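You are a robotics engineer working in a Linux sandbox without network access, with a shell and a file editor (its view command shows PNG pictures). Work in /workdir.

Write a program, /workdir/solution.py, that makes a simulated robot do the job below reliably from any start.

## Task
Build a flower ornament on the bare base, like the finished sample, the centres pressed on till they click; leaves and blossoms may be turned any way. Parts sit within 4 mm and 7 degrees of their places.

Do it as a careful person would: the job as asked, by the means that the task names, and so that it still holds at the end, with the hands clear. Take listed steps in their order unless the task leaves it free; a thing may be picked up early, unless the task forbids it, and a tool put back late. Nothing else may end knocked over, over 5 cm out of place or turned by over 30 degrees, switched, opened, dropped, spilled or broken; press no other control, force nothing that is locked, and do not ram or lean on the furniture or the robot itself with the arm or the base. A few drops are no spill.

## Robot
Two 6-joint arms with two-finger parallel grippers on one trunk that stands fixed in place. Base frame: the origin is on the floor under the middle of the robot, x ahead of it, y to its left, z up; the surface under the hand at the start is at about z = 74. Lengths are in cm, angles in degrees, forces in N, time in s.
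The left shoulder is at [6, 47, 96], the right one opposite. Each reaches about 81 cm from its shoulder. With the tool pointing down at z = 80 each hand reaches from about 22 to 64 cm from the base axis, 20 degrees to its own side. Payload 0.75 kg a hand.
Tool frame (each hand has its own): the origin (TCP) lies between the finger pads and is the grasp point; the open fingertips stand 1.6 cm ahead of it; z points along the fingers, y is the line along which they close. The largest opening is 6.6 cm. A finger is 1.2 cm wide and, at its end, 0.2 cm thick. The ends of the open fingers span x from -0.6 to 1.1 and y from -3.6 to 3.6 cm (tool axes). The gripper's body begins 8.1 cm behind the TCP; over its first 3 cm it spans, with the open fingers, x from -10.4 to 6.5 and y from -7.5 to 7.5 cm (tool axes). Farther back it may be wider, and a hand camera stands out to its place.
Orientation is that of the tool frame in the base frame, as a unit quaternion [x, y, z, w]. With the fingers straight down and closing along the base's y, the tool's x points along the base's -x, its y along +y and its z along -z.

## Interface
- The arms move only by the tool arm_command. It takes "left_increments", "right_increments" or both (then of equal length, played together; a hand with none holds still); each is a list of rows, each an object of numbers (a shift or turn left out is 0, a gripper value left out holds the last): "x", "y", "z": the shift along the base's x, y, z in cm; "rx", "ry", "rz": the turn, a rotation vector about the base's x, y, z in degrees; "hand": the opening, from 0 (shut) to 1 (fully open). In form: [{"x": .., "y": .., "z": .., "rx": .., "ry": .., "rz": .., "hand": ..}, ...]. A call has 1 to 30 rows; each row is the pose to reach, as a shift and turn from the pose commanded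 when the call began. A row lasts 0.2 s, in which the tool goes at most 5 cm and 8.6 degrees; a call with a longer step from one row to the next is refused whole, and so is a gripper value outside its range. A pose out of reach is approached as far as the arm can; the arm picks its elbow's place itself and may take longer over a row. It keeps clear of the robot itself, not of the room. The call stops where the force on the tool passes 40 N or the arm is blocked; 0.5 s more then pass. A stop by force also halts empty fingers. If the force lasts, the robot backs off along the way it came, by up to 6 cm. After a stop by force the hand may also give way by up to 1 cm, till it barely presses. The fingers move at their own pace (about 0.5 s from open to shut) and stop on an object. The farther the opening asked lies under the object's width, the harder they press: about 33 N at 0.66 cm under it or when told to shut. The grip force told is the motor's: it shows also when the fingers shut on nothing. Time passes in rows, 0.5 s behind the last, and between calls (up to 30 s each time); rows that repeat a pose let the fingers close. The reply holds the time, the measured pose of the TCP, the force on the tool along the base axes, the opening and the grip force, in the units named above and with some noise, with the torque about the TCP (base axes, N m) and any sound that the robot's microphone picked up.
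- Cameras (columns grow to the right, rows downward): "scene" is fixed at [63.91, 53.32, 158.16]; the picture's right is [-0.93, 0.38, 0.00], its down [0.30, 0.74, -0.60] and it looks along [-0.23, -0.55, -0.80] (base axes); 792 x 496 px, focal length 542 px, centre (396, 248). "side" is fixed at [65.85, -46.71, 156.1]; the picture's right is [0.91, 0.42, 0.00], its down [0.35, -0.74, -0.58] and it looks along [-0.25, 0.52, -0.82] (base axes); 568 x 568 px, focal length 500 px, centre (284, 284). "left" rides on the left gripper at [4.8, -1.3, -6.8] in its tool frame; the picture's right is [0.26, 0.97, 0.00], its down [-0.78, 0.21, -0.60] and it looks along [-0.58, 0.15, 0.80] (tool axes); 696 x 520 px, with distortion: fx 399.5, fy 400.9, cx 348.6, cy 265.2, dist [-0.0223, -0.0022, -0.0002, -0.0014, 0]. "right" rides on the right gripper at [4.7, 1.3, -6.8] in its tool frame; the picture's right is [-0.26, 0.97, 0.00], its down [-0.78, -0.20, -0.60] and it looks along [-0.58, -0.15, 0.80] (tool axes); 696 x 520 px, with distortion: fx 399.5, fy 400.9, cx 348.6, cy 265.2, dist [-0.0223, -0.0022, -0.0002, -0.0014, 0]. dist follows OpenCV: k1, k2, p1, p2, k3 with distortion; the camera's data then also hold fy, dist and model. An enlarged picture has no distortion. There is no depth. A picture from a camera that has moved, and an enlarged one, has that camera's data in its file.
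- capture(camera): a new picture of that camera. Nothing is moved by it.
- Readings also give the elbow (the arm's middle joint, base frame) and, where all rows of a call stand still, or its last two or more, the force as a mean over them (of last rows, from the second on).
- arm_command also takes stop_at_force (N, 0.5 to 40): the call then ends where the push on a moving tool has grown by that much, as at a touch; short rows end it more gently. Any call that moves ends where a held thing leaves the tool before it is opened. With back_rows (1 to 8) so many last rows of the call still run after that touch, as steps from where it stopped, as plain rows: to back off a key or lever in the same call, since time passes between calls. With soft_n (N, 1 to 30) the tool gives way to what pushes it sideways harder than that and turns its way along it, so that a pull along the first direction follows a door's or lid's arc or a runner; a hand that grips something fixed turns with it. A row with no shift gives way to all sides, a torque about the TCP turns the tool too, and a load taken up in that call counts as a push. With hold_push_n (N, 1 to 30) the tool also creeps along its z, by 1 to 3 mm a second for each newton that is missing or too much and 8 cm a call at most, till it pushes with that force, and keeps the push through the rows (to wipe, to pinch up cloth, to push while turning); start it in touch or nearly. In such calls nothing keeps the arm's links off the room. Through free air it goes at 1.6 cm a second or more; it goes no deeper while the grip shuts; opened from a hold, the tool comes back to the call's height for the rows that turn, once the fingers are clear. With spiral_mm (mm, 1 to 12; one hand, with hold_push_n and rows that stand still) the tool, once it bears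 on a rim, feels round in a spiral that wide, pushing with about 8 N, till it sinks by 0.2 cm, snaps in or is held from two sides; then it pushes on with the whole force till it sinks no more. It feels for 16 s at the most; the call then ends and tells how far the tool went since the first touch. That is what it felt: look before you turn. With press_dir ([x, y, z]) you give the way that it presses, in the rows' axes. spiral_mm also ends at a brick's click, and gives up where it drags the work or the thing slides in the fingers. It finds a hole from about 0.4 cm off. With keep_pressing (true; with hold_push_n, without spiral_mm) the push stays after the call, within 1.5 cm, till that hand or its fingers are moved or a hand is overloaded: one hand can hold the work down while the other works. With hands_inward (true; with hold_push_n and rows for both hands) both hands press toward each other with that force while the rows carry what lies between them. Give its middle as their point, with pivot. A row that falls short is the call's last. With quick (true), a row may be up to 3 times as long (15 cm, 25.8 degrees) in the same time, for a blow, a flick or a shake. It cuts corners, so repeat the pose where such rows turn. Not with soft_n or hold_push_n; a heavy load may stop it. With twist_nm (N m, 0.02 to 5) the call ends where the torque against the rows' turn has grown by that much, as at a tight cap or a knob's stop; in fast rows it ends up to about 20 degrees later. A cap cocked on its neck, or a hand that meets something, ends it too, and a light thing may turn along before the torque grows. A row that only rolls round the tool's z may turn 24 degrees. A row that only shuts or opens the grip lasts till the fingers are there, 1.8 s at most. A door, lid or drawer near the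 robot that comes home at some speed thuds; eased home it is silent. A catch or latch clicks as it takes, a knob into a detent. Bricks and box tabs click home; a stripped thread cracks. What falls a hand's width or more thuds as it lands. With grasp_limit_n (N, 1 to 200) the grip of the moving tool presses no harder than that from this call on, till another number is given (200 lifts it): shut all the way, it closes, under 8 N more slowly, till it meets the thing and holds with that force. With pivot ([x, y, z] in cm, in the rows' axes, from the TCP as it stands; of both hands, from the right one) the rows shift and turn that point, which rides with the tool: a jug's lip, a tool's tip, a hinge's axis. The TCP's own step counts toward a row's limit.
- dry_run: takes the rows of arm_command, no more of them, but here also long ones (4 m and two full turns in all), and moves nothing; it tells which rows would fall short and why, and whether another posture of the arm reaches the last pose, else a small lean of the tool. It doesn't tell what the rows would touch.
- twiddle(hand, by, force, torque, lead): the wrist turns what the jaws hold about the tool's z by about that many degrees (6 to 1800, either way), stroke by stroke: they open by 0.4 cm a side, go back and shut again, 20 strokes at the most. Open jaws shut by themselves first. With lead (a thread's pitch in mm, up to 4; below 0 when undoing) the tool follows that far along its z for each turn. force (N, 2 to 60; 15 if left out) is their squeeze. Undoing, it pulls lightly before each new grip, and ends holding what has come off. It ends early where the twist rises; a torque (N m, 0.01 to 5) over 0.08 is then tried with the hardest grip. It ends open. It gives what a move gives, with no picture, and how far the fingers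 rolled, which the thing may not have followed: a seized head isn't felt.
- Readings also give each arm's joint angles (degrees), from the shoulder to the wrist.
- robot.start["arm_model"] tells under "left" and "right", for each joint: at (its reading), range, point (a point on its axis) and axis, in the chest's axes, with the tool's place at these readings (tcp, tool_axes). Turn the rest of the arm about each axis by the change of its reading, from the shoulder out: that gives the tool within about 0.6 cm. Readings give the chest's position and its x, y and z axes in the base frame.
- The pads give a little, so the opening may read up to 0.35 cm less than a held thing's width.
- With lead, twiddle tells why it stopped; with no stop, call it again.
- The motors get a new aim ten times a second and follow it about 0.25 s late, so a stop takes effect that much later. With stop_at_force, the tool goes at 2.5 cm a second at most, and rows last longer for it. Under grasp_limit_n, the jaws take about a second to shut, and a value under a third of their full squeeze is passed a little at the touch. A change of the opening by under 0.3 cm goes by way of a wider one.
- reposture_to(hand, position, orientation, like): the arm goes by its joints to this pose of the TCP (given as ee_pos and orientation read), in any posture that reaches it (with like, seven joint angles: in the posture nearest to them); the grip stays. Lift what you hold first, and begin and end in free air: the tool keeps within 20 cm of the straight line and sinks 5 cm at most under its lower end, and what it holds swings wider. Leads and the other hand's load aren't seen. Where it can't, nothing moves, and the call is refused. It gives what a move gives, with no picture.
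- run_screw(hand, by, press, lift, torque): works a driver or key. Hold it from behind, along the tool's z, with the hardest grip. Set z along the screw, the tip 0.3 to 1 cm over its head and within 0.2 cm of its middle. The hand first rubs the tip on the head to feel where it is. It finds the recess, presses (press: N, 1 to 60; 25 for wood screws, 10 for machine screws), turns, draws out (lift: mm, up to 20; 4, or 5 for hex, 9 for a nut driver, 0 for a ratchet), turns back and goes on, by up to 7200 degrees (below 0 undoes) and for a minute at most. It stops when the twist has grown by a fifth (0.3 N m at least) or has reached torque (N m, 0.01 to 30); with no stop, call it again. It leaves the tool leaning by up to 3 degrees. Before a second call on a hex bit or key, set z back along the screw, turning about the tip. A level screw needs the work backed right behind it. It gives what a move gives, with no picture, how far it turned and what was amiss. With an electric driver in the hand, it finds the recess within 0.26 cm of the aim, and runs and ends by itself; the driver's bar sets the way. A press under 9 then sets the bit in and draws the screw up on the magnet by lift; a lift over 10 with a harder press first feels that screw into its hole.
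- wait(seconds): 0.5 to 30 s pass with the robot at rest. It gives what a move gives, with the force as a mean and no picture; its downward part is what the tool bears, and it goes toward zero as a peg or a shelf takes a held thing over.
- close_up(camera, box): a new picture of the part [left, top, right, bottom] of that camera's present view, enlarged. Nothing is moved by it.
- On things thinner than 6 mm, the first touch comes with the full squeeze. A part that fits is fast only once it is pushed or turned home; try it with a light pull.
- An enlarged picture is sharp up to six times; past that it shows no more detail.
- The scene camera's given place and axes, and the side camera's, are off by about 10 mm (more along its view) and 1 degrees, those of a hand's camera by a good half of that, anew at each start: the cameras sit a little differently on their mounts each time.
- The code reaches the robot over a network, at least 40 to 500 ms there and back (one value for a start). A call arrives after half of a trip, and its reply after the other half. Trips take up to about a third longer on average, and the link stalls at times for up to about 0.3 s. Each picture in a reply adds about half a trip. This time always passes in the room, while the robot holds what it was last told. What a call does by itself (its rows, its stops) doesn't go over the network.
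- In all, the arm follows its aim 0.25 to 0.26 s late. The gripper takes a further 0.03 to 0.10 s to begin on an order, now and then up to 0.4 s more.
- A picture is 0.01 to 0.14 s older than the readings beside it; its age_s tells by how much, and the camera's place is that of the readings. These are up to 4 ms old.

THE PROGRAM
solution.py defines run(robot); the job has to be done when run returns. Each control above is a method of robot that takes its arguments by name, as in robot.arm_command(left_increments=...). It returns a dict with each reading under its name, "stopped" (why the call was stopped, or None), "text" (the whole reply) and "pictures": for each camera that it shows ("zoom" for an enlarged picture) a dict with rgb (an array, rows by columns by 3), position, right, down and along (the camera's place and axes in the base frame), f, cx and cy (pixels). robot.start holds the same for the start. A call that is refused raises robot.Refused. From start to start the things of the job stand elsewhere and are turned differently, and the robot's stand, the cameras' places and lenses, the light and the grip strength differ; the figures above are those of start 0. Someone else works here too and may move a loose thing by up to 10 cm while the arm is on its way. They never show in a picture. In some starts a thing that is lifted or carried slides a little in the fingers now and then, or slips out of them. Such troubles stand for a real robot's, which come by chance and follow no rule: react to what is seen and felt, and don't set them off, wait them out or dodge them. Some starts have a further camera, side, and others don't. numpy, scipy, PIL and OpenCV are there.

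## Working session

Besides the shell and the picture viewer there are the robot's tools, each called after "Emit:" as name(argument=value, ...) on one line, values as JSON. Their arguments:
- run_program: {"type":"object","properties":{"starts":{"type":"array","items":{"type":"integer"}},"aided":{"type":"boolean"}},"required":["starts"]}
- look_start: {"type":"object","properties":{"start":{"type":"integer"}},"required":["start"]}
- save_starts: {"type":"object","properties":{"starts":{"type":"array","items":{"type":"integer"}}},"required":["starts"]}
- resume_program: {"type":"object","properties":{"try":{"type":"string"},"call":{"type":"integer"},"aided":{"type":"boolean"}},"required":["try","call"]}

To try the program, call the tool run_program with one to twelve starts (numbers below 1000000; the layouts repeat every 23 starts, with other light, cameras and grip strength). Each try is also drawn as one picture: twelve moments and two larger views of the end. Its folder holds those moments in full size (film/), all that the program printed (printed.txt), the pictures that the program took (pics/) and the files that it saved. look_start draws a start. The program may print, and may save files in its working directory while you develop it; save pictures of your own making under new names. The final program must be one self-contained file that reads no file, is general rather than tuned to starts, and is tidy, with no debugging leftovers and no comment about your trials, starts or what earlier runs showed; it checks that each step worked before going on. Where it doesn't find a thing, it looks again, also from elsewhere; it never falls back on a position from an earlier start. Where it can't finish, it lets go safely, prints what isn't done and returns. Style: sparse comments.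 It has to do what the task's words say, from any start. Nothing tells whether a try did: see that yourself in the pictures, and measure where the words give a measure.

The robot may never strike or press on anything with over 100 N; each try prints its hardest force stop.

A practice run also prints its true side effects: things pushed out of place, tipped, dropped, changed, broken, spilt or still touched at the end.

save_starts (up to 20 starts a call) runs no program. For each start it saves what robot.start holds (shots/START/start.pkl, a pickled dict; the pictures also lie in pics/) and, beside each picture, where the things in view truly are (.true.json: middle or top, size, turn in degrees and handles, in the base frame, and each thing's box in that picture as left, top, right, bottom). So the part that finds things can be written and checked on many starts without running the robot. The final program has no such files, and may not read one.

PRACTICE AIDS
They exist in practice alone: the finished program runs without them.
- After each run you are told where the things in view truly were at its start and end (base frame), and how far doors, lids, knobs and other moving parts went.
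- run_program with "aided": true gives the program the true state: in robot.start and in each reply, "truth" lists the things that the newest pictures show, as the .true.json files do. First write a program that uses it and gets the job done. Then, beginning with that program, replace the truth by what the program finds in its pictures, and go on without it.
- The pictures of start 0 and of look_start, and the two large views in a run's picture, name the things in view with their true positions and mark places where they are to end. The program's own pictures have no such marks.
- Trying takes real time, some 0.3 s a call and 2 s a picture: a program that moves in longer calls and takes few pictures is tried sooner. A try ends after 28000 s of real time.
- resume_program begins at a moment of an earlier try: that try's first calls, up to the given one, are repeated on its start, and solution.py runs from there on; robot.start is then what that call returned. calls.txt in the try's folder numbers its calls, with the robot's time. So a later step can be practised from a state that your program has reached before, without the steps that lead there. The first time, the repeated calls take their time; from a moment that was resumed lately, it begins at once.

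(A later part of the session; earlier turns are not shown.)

```bash
cd /workdir && sed -n '/^\[392 912\] MOVE/,/^\[440 /p' runs/025_start40/log.txt | cut -c1-190; sed -n '/^\[437 903\] MOVE/,/^\[490 /p' runs/025_start23/log.txt | cut -c1-190 | head -60
```

```text
[392 912] MOVE the 13.6 cm stem [51.39 18.58 74.79] -1.51 left (240, 0.0, 0.0) 55 to the 13.6 cm stem
[394 921]   locate stem [51.37 18.68 74.78] 0.00 0.99 21.86 0.80 lean 0.12 anchor [-0.16  0.01 -0.1 ]
[396 926]   locate stem [51.35 18.67 74.77] 0.00 1.00 15.86 0.58 lean 0.16 anchor [-0.16  0.01 -0.1 ]
[399 932]   at part [ 0.02  0.06 -0.02]
[402 937]   hold 1.06 [-0.03  0.07 -0.05  0.05 -0.07  0.39] [0.91]
[405 948]   hold 1.06 [-0.02 -0.06 -0.03 -0.34  0.17  0.19] [0.91]
[406 948]   sight left [ 0.97 12.77] 0.00 [0.] [0.] False off [ 0.5  -0.19  4.06] hand [0. 0. 0. 0. 0. 0.] lean [0. 0.]
[408 955]   sight right [ 0.97 27.58] 7.21 [1.] [26.55] True off [0.49 0.04 3.95] hand [ 0.21 -0.1  -0.02 -0.46 -1.32 -0.32] lean [0. 0.]
[410 964]   sight right [ 0.99 20.34] 7.42 [1.] [37.87] True off [0.55 0.01 3.78] hand [ 0.03 -0.1  -0.04 -0.47 -0.18  0.59] lean [0. 0.]
[411 968]   dip 0.65 [-0.31  0.2   0.59] trim [-0.17 -0.26  0.05] [ 1.5 -1.3  1.3]
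[412 968]   sight right [ 1.  19.9] 7.49 [1.] [34.1] True off [-0.03  0.47  3.07] hand [-0.05 -0.26  0.03 -1.26  0.1   0.42] lean [0. 0.]
[413 972]   dip 0.50 [-0.06  0.1   0.72] trim [-0.23 -0.29 -0.07] [ 0.7 -1.4  1. ]
[414 974]   dip -0.50 [-0.01  0.22 -0.11] trim [-0.23 -0.29 -0.07] [ 0.1 -0.8  2. ]
[415 977]   dip 0.60 [-0.13  0.2   0.45] trim [-0.34 -0.36  0.01] [ 2.2 -1.7  0.8]
[416 977]   sight right [ 1.  19.8] 7.44 [1.] [33.39] True off [-0.04  0.32  2.51] hand [-0.06 -0.18  0.01 -0.86  0.21  0.36] lean [0. 0.]
[417 981]   dip 0.50 [ 0.06 -0.04  0.74] trim [-0.32 -0.33 -0.12] [ 0.5 -0.3  0.9]
[418 984]   dip -0.50 [ 0.01  0.02 -0.12] trim [-0.32 -0.33 -0.12] [-1.6  3.8  4.3]
[419 987]   dip 0.60 [-0.1   0.08  0.71] trim [-0.36 -0.38 -0.18] [-0.1  0.2  1.6]
[420 987]   sight right [ 1.   20.14] 7.48 [1.] [34.93] True off [-0.12  0.04  2.83] hand [-0.02 -0.02  0.02 -0.03  0.02  0.25] lean [0. 0.]
[421 991]   dip 0.50 [-0.01 -0.1   0.43] trim [-0.31 -0.39 -0.14] [-0.3 -0.8  1.2]
[422 994]   dip -0.50 [ 0.1   0.06 -0.11] trim [-0.31 -0.39 -0.14] [ 0.6 -0.3  3. ]
[423 997]   dip 0.60 [-0.07  0.04  0.54] trim [-0.33 -0.43 -0.11] [0.6 0.1 0.4]
[424 997]   sight right [ 1.   19.95] 7.38 [1.] [34.23] True off [0.23 0.29 2.62] hand [-0.19 -0.25  0.01 -1.27  1.    0.23] lean [0. 0.]
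[425 1000]   dip 0.50 [-0.08 -0.01  0.28] trim [-0.33 -0.47  0.01] [ 1.6 -2.6  0.9]
[426 1003]   dip -0.50 [ 0.05  0.17 -0.18] trim [-0.33 -0.47  0.01] [0.4 1.3 1.1]
[427 1006]   dip 0.60 [-0.28  0.03 -0.03] trim [-0.34 -0.63  0.36] [ 3.2 -3.   1.3]
[428 1006]   sight right [ 1.   20.22] 7.49 [1.] [31.07] True off [-0.15  0.06  2.11] hand [-0.11 -0.14  0.02 -0.67  0.52  0.11] lean [0. 0.]
[429 1010]   dip 0.50 [0.15 0.17 0.99] trim [-0.43 -0.54  0.09] [ 0.5 -0.7  1.6]
[430 1013]   dip -0.50 [ 0.21  0.   -0.09] trim [-0.43 -0.54  0.09] [ 3.2 -3.8  5.3]
[431 1016]   dip 0.60 [ 0.02 -0.01  0.87] trim [-0.43 -0.53 -0.06] [ 0.4 -1.7  1.1]
[432 1016]   sight right [ 1.   20.49] 7.56 [1.] [35.08] True off [-0.09 -0.03  2.85] hand [ 0.05  0.01 -0.01  0.08 -0.36  0.28] lean [0. 0.]
[433 1019]   dip 0.50 [-0.05 -0.1   0.32] trim [-0.37 -0.56  0.04] [-1.7  2.3  1.3]
[434 1022]   dip -0.50 [ 0.45  0.12 -0.2 ] trim [-0.37 -0.56  0.04] [ 1.3 -1.9  3.7]
[435 1025]   dip 0.60 [ 0.06 -0.11  0.18] trim [-0.31 -0.53  0.27] [ 1.4 -1.5  0.2]
[436 1025]   sight right [ 0.99 20.22] 7.44 [1.] [32.12] True off [ 0.11 -0.07  2.4 ] hand [-0.04 -0.03  0.02 -0.11  0.16 -0.4 ] lean [0. 0.]
[437 1029]   dip 0.50 [-0.03 -0.04  0.65] trim [-0.29 -0.54  0.19] [-1.2  2.2  0.5]
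[438 1032]   dip -0.50 [-0.05 -0.06 -0.09] trim [-0.29 -0.54  0.19] [-3.2  2.2  2.4]
[439 1035]   dip 0.60 [ 0.11 -0.23  0.56] trim [-0.16 -0.48  0.21] [-1.7  1.7  0.2]
[440 1037] FAILED the 13.6 cm stem can't be put on as it is held
[437 903] MOVE the 13.6 cm stem [51.3  18.59 74.86] -1.15 left (240, 0.0, 0.0) 55 to the 13.6 cm stem
[439 910]   locate stem [51.46 18.76 74.85] 0.00 0.99 19.64 0.72 lean 0.13 anchor [-0.04 -0.    0.  ]
[441 914]   locate stem [51.45 18.77 74.86] 0.00 1.00 11.67 0.43 lean 0.11 anchor [-0.02 -0.    0.02]
[443 919]   at part [ 0.15  0.06 -0.1 ]
[446 923]   hold 1.05 [ 0.01  0.09 -0.01  0.17 -0.2   0.23] [0.89]
[449 935]   hold 1.05 [-0.02  0.06 -0.02  0.35  0.1  -0.08] [0.86]
[450 935]   sight left [ 0.87 10.6 ] 0.00 [0.] [0.] False off [-0.15  0.04  3.89] hand [0. 0. 0. 0. 0. 0.] lean [0. 0.]
[451 935]   sight side [ 0.99 20.2 ] 6.86 [1.] [31.41] True off [-0.06  0.05  3.93] hand [ 0.   -0.06  0.01 -0.35 -0.1   0.53] lean [0. 0.]
[453 942]   sight right [0. 0.] 0.00 [0.62] [10.65] False off [-0.06  0.05  3.93] hand [ 0.   -0.06  0.01 -0.35 -0.1   0.53] lean [0. 0.]
[455 945]   sight right [0. 0.] 0.00 [0.61] [8.86] False off [-0.06  0.05  3.93] hand [ 0.   -0.06  0.01 -0.35 -0.1   0.53] lean [0. 0.]
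[457 949]   sight right [0. 0.] 0.00 [1.] [12.95] False off [-0.06  0.05  3.93] hand [ 0.   -0.06  0.01 -0.35 -0.1   0.53] lean [0. 0.]
[458 952]   dip 0.65 [ 0.07 -0.01  0.47] trim [0.01 0.06 0.16] [-1.2  2.4  0.9]
[459 952]   sight side [ 1.   19.94] 6.84 [1.] [28.51] True off [ 0.08 -0.07  2.61] hand [-0.02  0.01  0.02 -0.03 -0.04  0.91] lean [0. 0.]
[460 956]   dip 0.50 [0.16 0.05 0.67] trim [-0.02  0.15  0.06] [ 1.4 -0.8  1.5]
[461 959]   dip -0.50 [0.26 0.12 0.12] trim [-0.02  0.15  0.06] [ 1.6 -1.2  4.7]
[462 961]   dip 0.60 [0.07 0.05 0.88] trim [-0.05  0.18 -0.09] [0.4 0.  0.9]
[463 961]   sight side [ 0.99 20.88] 6.79 [1.] [29.93] True off [0.09 0.07 2.97] hand [-0.02 -0.    0.01 -0.08  0.02  0.55] lean [0. 0.]
[464 965]   dip 0.50 [-0.03 -0.    0.61] trim [-0.05  0.17 -0.16] [ 0.8 -0.2  1.8]
[465 967]   dip -0.50 [0.29 0.14 0.06] trim [-0.05  0.17 -0.16] [-0.3  0.3  3.8]
[466 970]   dip 0.60 [ 0.11 -0.11  0.65] trim [ 0.01  0.23 -0.18] [ 0.4 -0.9  0.8]
[467 970]   sight side [ 1.   20.73] 6.84 [1.] [29.35] True off [0.3  0.04 2.77] hand [-0.17 -0.17  0.01 -1.    0.88  0.97] lean [0. 0.]
[468 973]   dip 0.50 [-0.16  0.12  0.41] trim [-0.05  0.14 -0.14] [0.9 0.8 0.6]
[469 976]   dip -0.50 [0.28 0.2  0.13] trim [-0.05  0.14 -0.14] [-0.9  2.3  4.4]
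[470 979]   dip 0.60 [0.03 0.01 0.56] trim [-0.05  0.16 -0.11] [ 1.1 -0.8  0.9]
[471 979]   sight side [ 0.99 20.68] 6.79 [1.] [28.91] True off [ 0.04 -0.02  2.66] hand [-0.01  0.    0.01 -0.05 -0.07  0.79] lean [0. 0.]
[472 982]   dip 0.50 [0.03 0.01 0.5 ] trim [-0.06  0.18 -0.12] [ 0.1 -1.4  0.3]
[473 985]   dip -0.50 [0.08 0.21 0.12] trim [-0.06  0.18 -0.12] [-0.3  2.1  3.8]
[474 988]   dip 0.60 [-0.01  0.15  0.54] trim [-0.14  0.17 -0.08] [ 0.8 -1.5  0.6]
[475 988]   sight side [ 0.99 20.88] 6.86 [1.] [29.4] True off [-0.02  0.15  2.67] hand [-0.02 -0.    0.01 -0.1   0.05  0.53] lean [0. 0.]
[476 991]   dip 0.50 [ 0.04 -0.17  0.3 ] trim [-0.05  0.2   0.03] [ 0.8 -0.2  2. ]
[477 994]   dip -0.50 [0.09 0.17 0.12] trim [-0.05  0.2   0.03] [ 1.  -0.7  3.5]
[478 996]   dip 0.60 [-0.08  0.05  0.77] trim [-0.08  0.15 -0.06] [ 0.8 -0.5  1.2]
[479 996]   sight side [ 0.99 21.1 ] 6.80 [1.] [29.65] True off [-0.17  0.03  2.89] hand [ 0.11  0.04  0.02  0.16 -0.73  0.45] lean [0. 0.]
[480 1000]   dip 0.50 [-0.02 -0.3   0.27] trim [0.09 0.14 0.06] [-2.1  3.6  0. ]
[481 1003]   dip -0.50 [0.26 0.3  0.15] trim [0.09 0.14 0.06] [-4.2  4.7  4. ]
[482 1005]   dip 0.60 [0.14 0.14 0.95] trim [ 0.01  0.22 -0.13] [ 0.7 -0.1  1.2]
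[483 1005]   sight side [ 0.99 21.24] 6.84 [0.99] [30.59] True off [0.17 0.12 3.06] hand [-0.05  0.    0.02 -0.08  0.21  0.65] lean [0. 0.]
[484 1009]   dip 0.50 [ 0.03 -0.08  0.41] trim [ 0.05  0.24 -0.08] [-0.3  0.7  0.9]
[485 1011]   dip -0.50 [-0.03  0.26  0.16] trim [ 0.05  0.24 -0.08] [-2.   2.4  4. ]
[486 1014]   dip 0.60 [-0.15  0.2   0.64] trim [-0.05  0.16 -0.1 ] [-0.4  0.5  0.8]
[489 1018]   hold 1.06 [ 0.1   0.03 -0.06  0.76  0.2  -0.54] [0.87]
[490 1018]   sight left [ 0.89 11.53] 0.00 [0.] [0.] False off [-0.09 -0.04  3.09] hand [0. 0. 0. 0. 0. 0.] lean [0. 0.]
```

```bash
cd /workdir && ls && wc -l src/* && cat src/80_job.py
```

```text
a.txt
b.txt
build.py
cal007.pkl
chk.py
chk2.py
dbg
dev.py
devtail.py
e1.py
e2.py
e3.py
e4.py
ed.py
mont.py
o.png
old
pics
pops.py
runs
s023_135.pkl
shots
solution.py
src
start0
sv
t1.py
t10.py
t11.py
t12.py
t13.py
t14.py
t15.py
t16.py
t17.py
t18.py
t19.py
t2.py
t20.py
t21.py
t22.py
t22_1.pkl
t22_2.pkl
t23.py
t24.py
t25.py
t26.py
t27.py
t28.py
t3.py
t4.py
t5.py
t6.py
t8.py
t9.py
v
x1.py
x2.py
x3.py
x4.py
x5.py
x6.py
x7.py
   103 src/00_head.py
   143 src/10_shapes.py
   368 src/20_vision.py
   246 src/30_arm.py
    80 src/40_calibration.py
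   170 src/45_space.py
   173 src/50_finding.py
   450 src/55_bench.py
   261 src/60_planning.py
   442 src/70_handling.py
   102 src/80_job.py
  2538 total


# ---------------------------------------------------------------- the job

class Job:
    def __init__(self, bench):
        self.bench, self.seats = bench, seats_on(bench.base)
        self.troubles = (Failed, ValueError, bench.robot.Refused)

    def move(self, part, way):
        if isinstance(way, Drag):
            log("MOVE drag", part, part.T[:3, 3], way.merit, way.arm.hand, *way[2:])  #D
            return drag(self.bench, part, way)
        log("MOVE", part, part.T[:3, 3], way.merit, way.arm.hand, way.hold, way.tilt, "to", way.to if way.to in self.seats else way.to.T[:3, 3])  #D
        take(self.bench, way.arm, part, way.hold, way.tilt)
        way.to.firm = put(self.bench, way.arm, way.to)
        part.handy = True
        if way.to in self.seats:
            part.seat, way.to.part = way.to, part

    def clear_the_way(self):
        """Brings nearer the parts that the flowers would shut off."""
        for part in self.bench.loose() * 2:
            seat = next((seat for seat in self.seats if seat.part is None and seat.takes(part)), None)
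            if seat and not part.length and not part.handy:
                planner = Planner(self.bench, part, seat)
                part.handy = not part.awry and best_merit(planner.takings(finished=True)) > -2.5
                for way in [] if part.handy else planner.ways(to_seat=False)[:1]:
                    self.move(part, way)

    def candidates(self, seat):
        """The parts that could go on a seat; the table is searched if none is known, or if a part has just gone missing."""
        bench = self.bench
        if bench.last_seen is not None or not any(seat.takes(part) for part in bench.parts):
            near, bench.last_seen = bench.last_seen, None
            bench.search(bench.base.T[:3, 3] if near is None else near, bench.complete)
        return [part for part in bench.parts if seat.takes(part)]

    def fill(self, seat):
        """One go toward filling a seat; tells whether there was anything to try."""
        parts = self.candidates(seat)
        if seat.length:
            self.clear_the_way()
        options = [(way, part) for part in parts for way in Planner(self.bench, part, seat).ways()[:1]]
        if options:
            way, part = max(options, key=lambda option: option[0].merit + 3 * option[1].fallen)
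            self.move(part, way)
        else: log("NO WAY", seat, [p.T[:3, 3] for p in parts])  #D
        return bool(options)

    def order(self):
        """Hearts first, then any stem that needs an empty hole to change hands in, then the flowers from short to tall."""
        def rank(seat):
            planners = [Planner(self.bench, part, seat) for part in self.bench.parts if seat.length and seat.takes(part)]
            return 0 if seat.kind == "heart" else 1 if any(not planner.direct(planner.takings()) for planner in planners) else 2

        return sorted(self.seats, key=rank)

    def recover(self):
        """After a failure: frees the hands, and makes sure of the base if a part could not be put on."""
        bench = self.bench
        for arm in [arm for arm in bench.arms if arm.held]:
            arm.rest()
            arm.bodies()
            if arm.holding:
                put_down(bench, arm)
                bench.park(arm)
                bench.check_base()
            else:
                forget(bench, arm.held, "has slipped out")

    def build(self):
        for seat in self.order() * 3:
            for _ in range(6):
                if seat.part or (seat.after and not seat.after.part):
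                    break
                try:
                    self.recover()
                    if not self.fill(seat):
                        break
                except self.troubles as error:
                    log("FAILED", error if isinstance(error, Failed) else traceback.format_exc())  #D
                    print(f"Trying again: {error}.")
        self.recover()


def run(robot):
    bench, job = Bench(robot), None
    try:
        bench.survey()
        for p in bench.parts: log("part", p, p.T[:2, 3], heading(p.T[:3, 0]), p.score)  #D
        job = Job(bench)
        job.build()
    except (Failed, robot.Refused) as error:
        print(f"Gave up: {error}.")
    for arm in bench.arms:
        try:
            bench.park(arm)
        except (Failed, robot.Refused) as error:
            print(f"The {arm.hand} arm stays where it is: {error}.")
    left = [str(seat) for seat in job.seats if not seat.firm] if job else ["the whole ornament"]
    print("Not done: " + ", ".join(left) + "." if left else "The ornament is finished.")
```

```bash
cd /workdir && cat src/60_planning.py
```

```text
# ---------------------------------------------------------------- choosing how to hold and to place

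PAD = np.array([0.55, 0, 1.35])
FINGER_ENDS = np.array([(0.92, 0, 1.66), (-0.08, 0, 1.66)])
NEVER = -50.0
Way = collections.namedtuple("Way", "merit arm hold tilt to")
Drag = collections.namedtuple("Drag", "merit arm along tilt shift")


def ranked(ways):
    return sorted((way for way in ways if way.merit > NEVER), key=lambda way: -way.merit)


def best_merit(ways):
    return max([NEVER] + [way.merit for way in ways])


class Seat:
    """A place for a part: its pose on the base, on a stem's seat or on the table, how far it slides on, and how far in a close fit."""

    def __init__(self, kind, colour, on, local, travel, length=None):
        self.kind, self.colour, self.on, self.local, self.travel, self.length = kind, colour, on, local, travel, length
        self.part, self.after, self.firm, self.turns = None, None, False, kind != "heart" and on is not None
        self.rim = travel - SHOULDER * (kind == "leaf" and on is not None)

    @property
    def host(self):
        return self.on.part if isinstance(self.on, Seat) else self.on

    @property
    def T(self):
        return self.local if self.on is None else (self.host or self.on).T @ self.local

    def takes(self, part):
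        return part.seat is None and part.sort == (self.kind, self.colour, self.length)

    def __str__(self):
        if isinstance(self.on, Seat):
            return f"the {self.kind} on {self.on}"
        return f"the {self.length} cm stem" if self.length else f"the {self.colour} {self.kind}"


def seats_on(base):
    seats = [Seat("heart", colour, base, pose([*peg, BASE_TOP]), PEG_TOP - BASE_TOP) for peg, colour in HEARTS]
    for hole, length, colour in FLOWERS:
        stem = Seat("stem", "green", base, pose([*hole, FOOT]), BASE_TOP - FOOT, length)
        seats += [stem, Seat("leaf", "green", stem, pose([0, 0, length - COLLAR]), COLLAR),
                  Seat("blossom", colour, stem, pose([0, 0, length - SHOULDER]), SHOULDER),
                  Seat("centre", "yellow", stem, pose([0, 0, length - SHOULDER + BLOSSOM_HEIGHT]), SHOULDER - BLOSSOM_HEIGHT)]
        for before, seat in zip(seats[-4:], seats[-3:]):
            seat.after = before
    return seats


def holds(part):
    """Ways to take hold: the direction of approach in the part's frame, where along it the pads touch, and a merit."""
    if part.kind == "blossom":
        return [(36 * k, 0.57 * (-1) ** k, 0.0) for k in range(10)]
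    if part.kind == "leaf":
        askew = {0: 0.0, 14: -0.15, 27: -0.7, 40: -1.3, 55: -2.2, 70: -2.2, 90: -1.5}
        return sorted({((end + side * off) % 360, 0.0, askew[off]) for end in (0, 180) for side in (1, -1) for off in askew})
    if part.kind == "heart":
        lobes = [(end + 11 * k, 0.64 * np.sign(end), -0.6 * abs(k)) for end in (90, -90) for k in range(-2, 3)]
        flanks = [(along + 14 * k, -0.39 * np.sign(along), -0.8 * abs(k)) for along in (42, 138, -42, -138) for k in (0, 1, -1)]
        return lobes + flanks + [(along, -0.7 * np.sign(along), -2.0) for along in (16, 164, -16, -164)]
    return [(along, 0.0, 0.0) for along in range(0, 360, 12)]


def tilts(part, finely=False):
    """How the fingers may lean against the part's axis, each with its merit."""
    best, span, usual = (40, 45, (15, 27, 38, 47, 55, 63, 72, 82)) if part.length else (24, 24, (0, 10, 19, 26, 32, 37, 42, 48))
    return [(tilt, -min(2.0, ((tilt - best) / span) ** 2)) for tilt in (range(-8, 86, 4 if part.awry else 1) if finely else usual)]


def grasp(part, hold, tilt, high=1.0):
    """The tool's pose in the part's frame, and the width between the fingers; leaning fingers may grip high, to clear more."""
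    along, at, _ = hold
    R = tool_axes(along, tilt)
    if part.length:
        return pose((part.length - 3.7) * UP - R @ PAD, R), 1.17
    across = np.vstack(part.shape.pieces) @ R[:, 1]
    at += 0.3 * ramp(tilt, 5, 35) if part.kind == "leaf" else 0.12 * ramp(tilt, 30, 42)
    place = at * toward(along) + (across.max() + across.min()) / 2 * R[:, 1] - R @ PAD
    low, more = {"centre": (0.38, 0.12), "heart": (0.35, 0.23), "blossom": (0.25, 0.2), "leaf": (0.16, 0.1)}[part.kind]
    place[2] = low + more * high * (part.kind == "centre" or ramp(tilt, 33, 41)) - (FINGER_ENDS @ R[2]).min()
    return pose(place, R), float(np.ptp(across))


def hook(part, along, tilt):
    """The tool's pose in the part's frame, with a corner of the shut fingertips in its hole."""
    R = tool_axes(along, tilt)
    return pose(part.shape.holes[0].mean(0) - 0.3 * UP - R @ FINGER_ENDS[0], R)


def opening_for(width):
    return min(6.6, width + 1.4)


def merit(room, T, near=None):
    """How good a pose is to work in: 0 at best, under NEVER where it will not do."""
    joints = room.arm.kin.solve(T, near)
    comfort = ease(room.arm.kin, joints)
    if comfort < NEVER:
        return comfort
    gap = room.clearance(joints, working=True)
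    return -99.0 if gap < -0.15 else comfort - 2.5 * ramp(gap, 1.3, 0.1) ** 2 - 4 * ramp(gap, 0.1, -0.15)


def lookout_over(room, T):
    """A posture back from a grasp, from which the hand camera shows the part and the way to it is free."""
    along, kin = toward(heading(T[:3, 1]) - 90), room.arm.kin
    slope, near = np.degrees(np.arctan2(-T[2, 2], T[:3, 2] @ along)) - 36, kin.solve(T)
    for more, far in ((22, 7.5), (36, 7.5), (10, 7.5), (48, 7.5), (30, 5.0), (55, 5.0)):
        rise = np.radians(slope + more)
        back = far * (np.sin(rise) * UP - np.cos(rise) * along)
        path = (kin.solve(shifted(T, share * back + (1 - share) * 2.2 * UP), near) for share in (1, 0.66, 0.33))
        if all(ease(kin, joints, 0) > NEVER and room.clearance(joints) > least for joints, least in zip(path, (0.8, 0.4, 0.2))):
            return kin.solve(shifted(T, back), near)


class Planner:
    """Weighs the ways in which one part can be taken to its seat."""

    def __init__(self, bench, part, seat):
        self.bench, self.part, self.seat = bench, part, seat
        self.rooms, self.grasps = {}, {}

    def grasp(self, hold, tilt):
        if (hold, tilt) not in self.grasps:
            self.grasps[hold, tilt] = grasp(self.part, hold, tilt)
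        return self.grasps[hold, tilt]

    def room(self, arm, width, seat=None, finished=False):
        key = (arm, round(width, 1), seat if seat and seat.on else None, finished)
        if key not in self.rooms:
            without = [self.part] + own_bodies(self.bench, seat)
            self.rooms[key] = self.bench.room(arm, opening_for(width), without, alone=True, finished=finished)
        return self.rooms[key]

    def taking(self, arm, hold, tilt, T, finished):
        """The merit of a hold on the part at a pose, as things stand or with the ornament finished."""
        inside, width = self.grasp(hold, tilt)
        room = self.room(arm, width, None, finished)
        value = merit(room, T @ inside)
        if value > NEVER:
            value = min(value, *(merit(room, shifted(T @ inside, up * UP)) for up in (1.5, 3)))
        if value < NEVER or lookout_over(room, T @ inside) is None:
            return -99.0
        return value - self.bench.setback(self.part, arm, T @ inside) - 4 * abs((T @ inside)[2, 1])

    def putting(self, arm, hold, tilt, seat):
        inside, width = self.grasp(hold, tilt)
        return placement(self.room(arm, width, seat), inside, seat)[0]

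    def takings(self, finished=False, finely=False):
        """For each arm and tilt, the best few holds on the part where it is; the best of all first."""
        ways = []
        for arm, (tilt, liking) in itertools.product(self.bench.arms, tilts(self.part, finely or self.part.awry)):
            found = [(self.taking(arm, hold, tilt, self.part.T, finished) + hold[2] + liking, hold) for hold in holds(self.part)]
            ways += [Way(value, arm, hold, tilt, None) for value, hold in sorted(found, reverse=True)[:6 if self.part.kind == "heart" else 1]]
        return ranked(ways) if best_merit(ways) > -4.5 or finely or finished or self.part.awry else self.takings(finely=True)

    def direct(self, takings):
        return ranked(Way(way.merit + self.putting(way.arm, way.hold, way.tilt, self.seat), *way[1:4], self.seat) for way in takings)

    def ways(self, to_seat=True):
        """Ways to the seat, or to a stop on the way there; the best first."""
        takings = self.takings()
        ways = self.direct(takings) if to_seat else []
        if best_merit(ways) > -3.2:
            return ways
        return (self.drags(best_merit(takings)) if best_merit(takings) < -3.2 else []) or ranked(ways + self.relays(takings))

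    def drags(self, to_beat):
        """Ways to draw the part along the table by its hole, to where it is easier to take."""
        part, ways = self.part, []
        if not part.shape.holes or part.awry or part.T[2, 3] > TABLE + 1:
            return ways
        place, others = part.T[:3, 3], balls_of([body for body in self.bench.things() if body is not part])
        nearest = min(self.bench.arms, key=lambda arm: flat(place - arm.kin.shoulder))
        for veer, far in itertools.product(range(-60, 61, 30), (2.0, 3.5, 5.0)):
            shift = -far * toward(radial(nearest, place) + veer)
            if segment_distance(others[:, :3] * [1, 1, 0], place * [1, 1, 0], (place + shift) * [1, 1, 0]).min() < part.shape.radius + 1.2:
                continue
            hooks = ranked(self.hooking(arm, radial(arm, place) + side - heading(part.T[:3, 0]), tilt, shift) for arm in self.bench.arms
                           for side, tilt in itertools.product(range(-24, 25, 12), range(26, 55, 2)))
            then = max(self.taking(arm, hold, tilt, shifted(part.T, shift), False) + hold[2] + liking for arm in self.bench.arms
                       for tilt, liking in tilts(part) for hold in holds(part)) if hooks else NEVER
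            ways += [way._replace(merit=then + 0.3 * way.merit) for way in hooks[:1] if then + 0.3 * way.merit > to_beat]
        return ranked(ways)

    def hooking(self, arm, along, tilt, shift):
        room, tool = self.room(arm, 0.0), self.part.T @ hook(self.part, along, tilt)
        value = min(merit(room, shifted(tool, step)) for step in (0 * UP, 3 * UP, shift / 2, shift, shift + 3 * UP))
        if value > NEVER and lookout_over(room, tool) is None:
            value = -99.0
        return Drag(value - self.bench.setback(self.part, arm, tool), arm, along, tilt, shift)

    def relays(self, takings):
        last = ranked(Way(self.putting(arm, hold, tilt, self.seat) + hold[2] + liking, arm, hold, tilt, self.seat) for arm in self.bench.arms
                      for tilt, liking in tilts(self.part) for hold in holds(self.part)[:1 if self.seat.turns else None])[:4]
        ways = []
        for stop in self.stops() if last and takings else ():
            there = ranked(Way(way.merit + self.putting(way.arm, way.hold, way.tilt, stop), *way[1:4], stop) for way in takings[:10])
            if there:
                on = max(way.merit + self.taking(way.arm, hold, way.tilt, stop.T, stop.on is None) + hold[2] * self.seat.turns
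                         for way in last for hold in (holds(self.part) if self.seat.turns else [way.hold]))
                ways.append(there[0]._replace(merit=0.6 * (there[0].merit + on) - 2.2 if on > NEVER else on))
        return ranked(ways)

    def stops(self):
        """Places to put the part down on the way: empty holes for a stem, free spots on the table for the others."""
        bench, part = self.bench, self.part
        if part.length:
            stems = [p.T[:3, 3] for p in bench.parts if p.length]
            stops = [Seat("stem", "green", bench.base, pose([*hole, FOOT]), BASE_TOP - FOOT, part.length) for hole, n, _ in FLOWERS if n != part.length]
            return [stop for stop in stops if min(flat(stop.T[:3, 3] - at) for at in stems) > 2]
        turns = {"heart": range(0, 360, 20), "leaf": range(0, 180, 15), "blossom": (0, 12, 24), "centre": (0,)}[part.kind]
        stops = [Seat(part.kind, part.colour, None, pose(spot, yawed(yaw)), 0.0) for spot in free_spots(bench, part) for yaw in turns]
        for stop in stops:
            stop.turns = part.kind == "centre"
        return stops


def free_spots(bench, part):
    """The roomiest places on the table for a part, handy to both arms."""
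    balls = balls_of([body for body in bench.things() if body is not part])
    grid = table_grid(1.0).reshape(-1, 3)
    grid = np.array([p for p in grid if 22 < p[0] < 58 and abs(p[1]) < 25 and bench.floor(p) == TABLE])
    gap = np.array([(np.linalg.norm(balls[:, :2] - spot[:2], axis=1) - balls[:, 3]).min() for spot in grid]) - part.shape.radius
    worth = np.where(gap > min(1, gap.max() - 1), np.minimum(gap, 3.5) - 0.1 * np.linalg.norm((grid[:, :2] - [30, 0]) * [0.7, 1], axis=1), -99)
    spots = []
    while len(spots) < 6 and worth.max() > NEVER:
        spots.append(grid[np.argmax(worth)])
        worth[np.linalg.norm(grid - spots[-1], axis=1) < 7] = -99
    return spots


def own_bodies(bench, seat):
    """What the fingers straddle or just clear, by design, when they work at a seat."""
    if seat is None or seat.on is None:
        return []
    if seat.kind == "heart":
        return [min(bench.pegs, key=lambda peg: flat(peg.T[:3, 3] - seat.T[:3, 3]))]
    return [p for p in bench.parts if p is seat.host or (p.parent is seat.host and seat.host is not bench.base and seat.host)]


def placement(room, inside, seat):
    """The merit of the best turn for a part on its seat, and that turn; inside is the tool's pose in the part's frame."""
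    T, best = seat.T, (-99.0, 0.0)
    natural = radial(room.arm, T[:3, 3]) + 90 - heading((T @ inside)[:3, 1])
    for yaw in natural + np.arange(-72, 73, 9) if seat.turns else (0.0,):
        tool = T @ pose(R=yawed(yaw)) @ inside
        value = merit(room, tool)
        if value > best[0]:
            near = room.arm.kin.solve(tool)
            value = min([value] + [merit(room, shifted(tool, up * UP), near) for up in (seat.travel / 2 + 0.5, seat.travel + 2)])
            best = max(best, (value, yaw))
    return best
```

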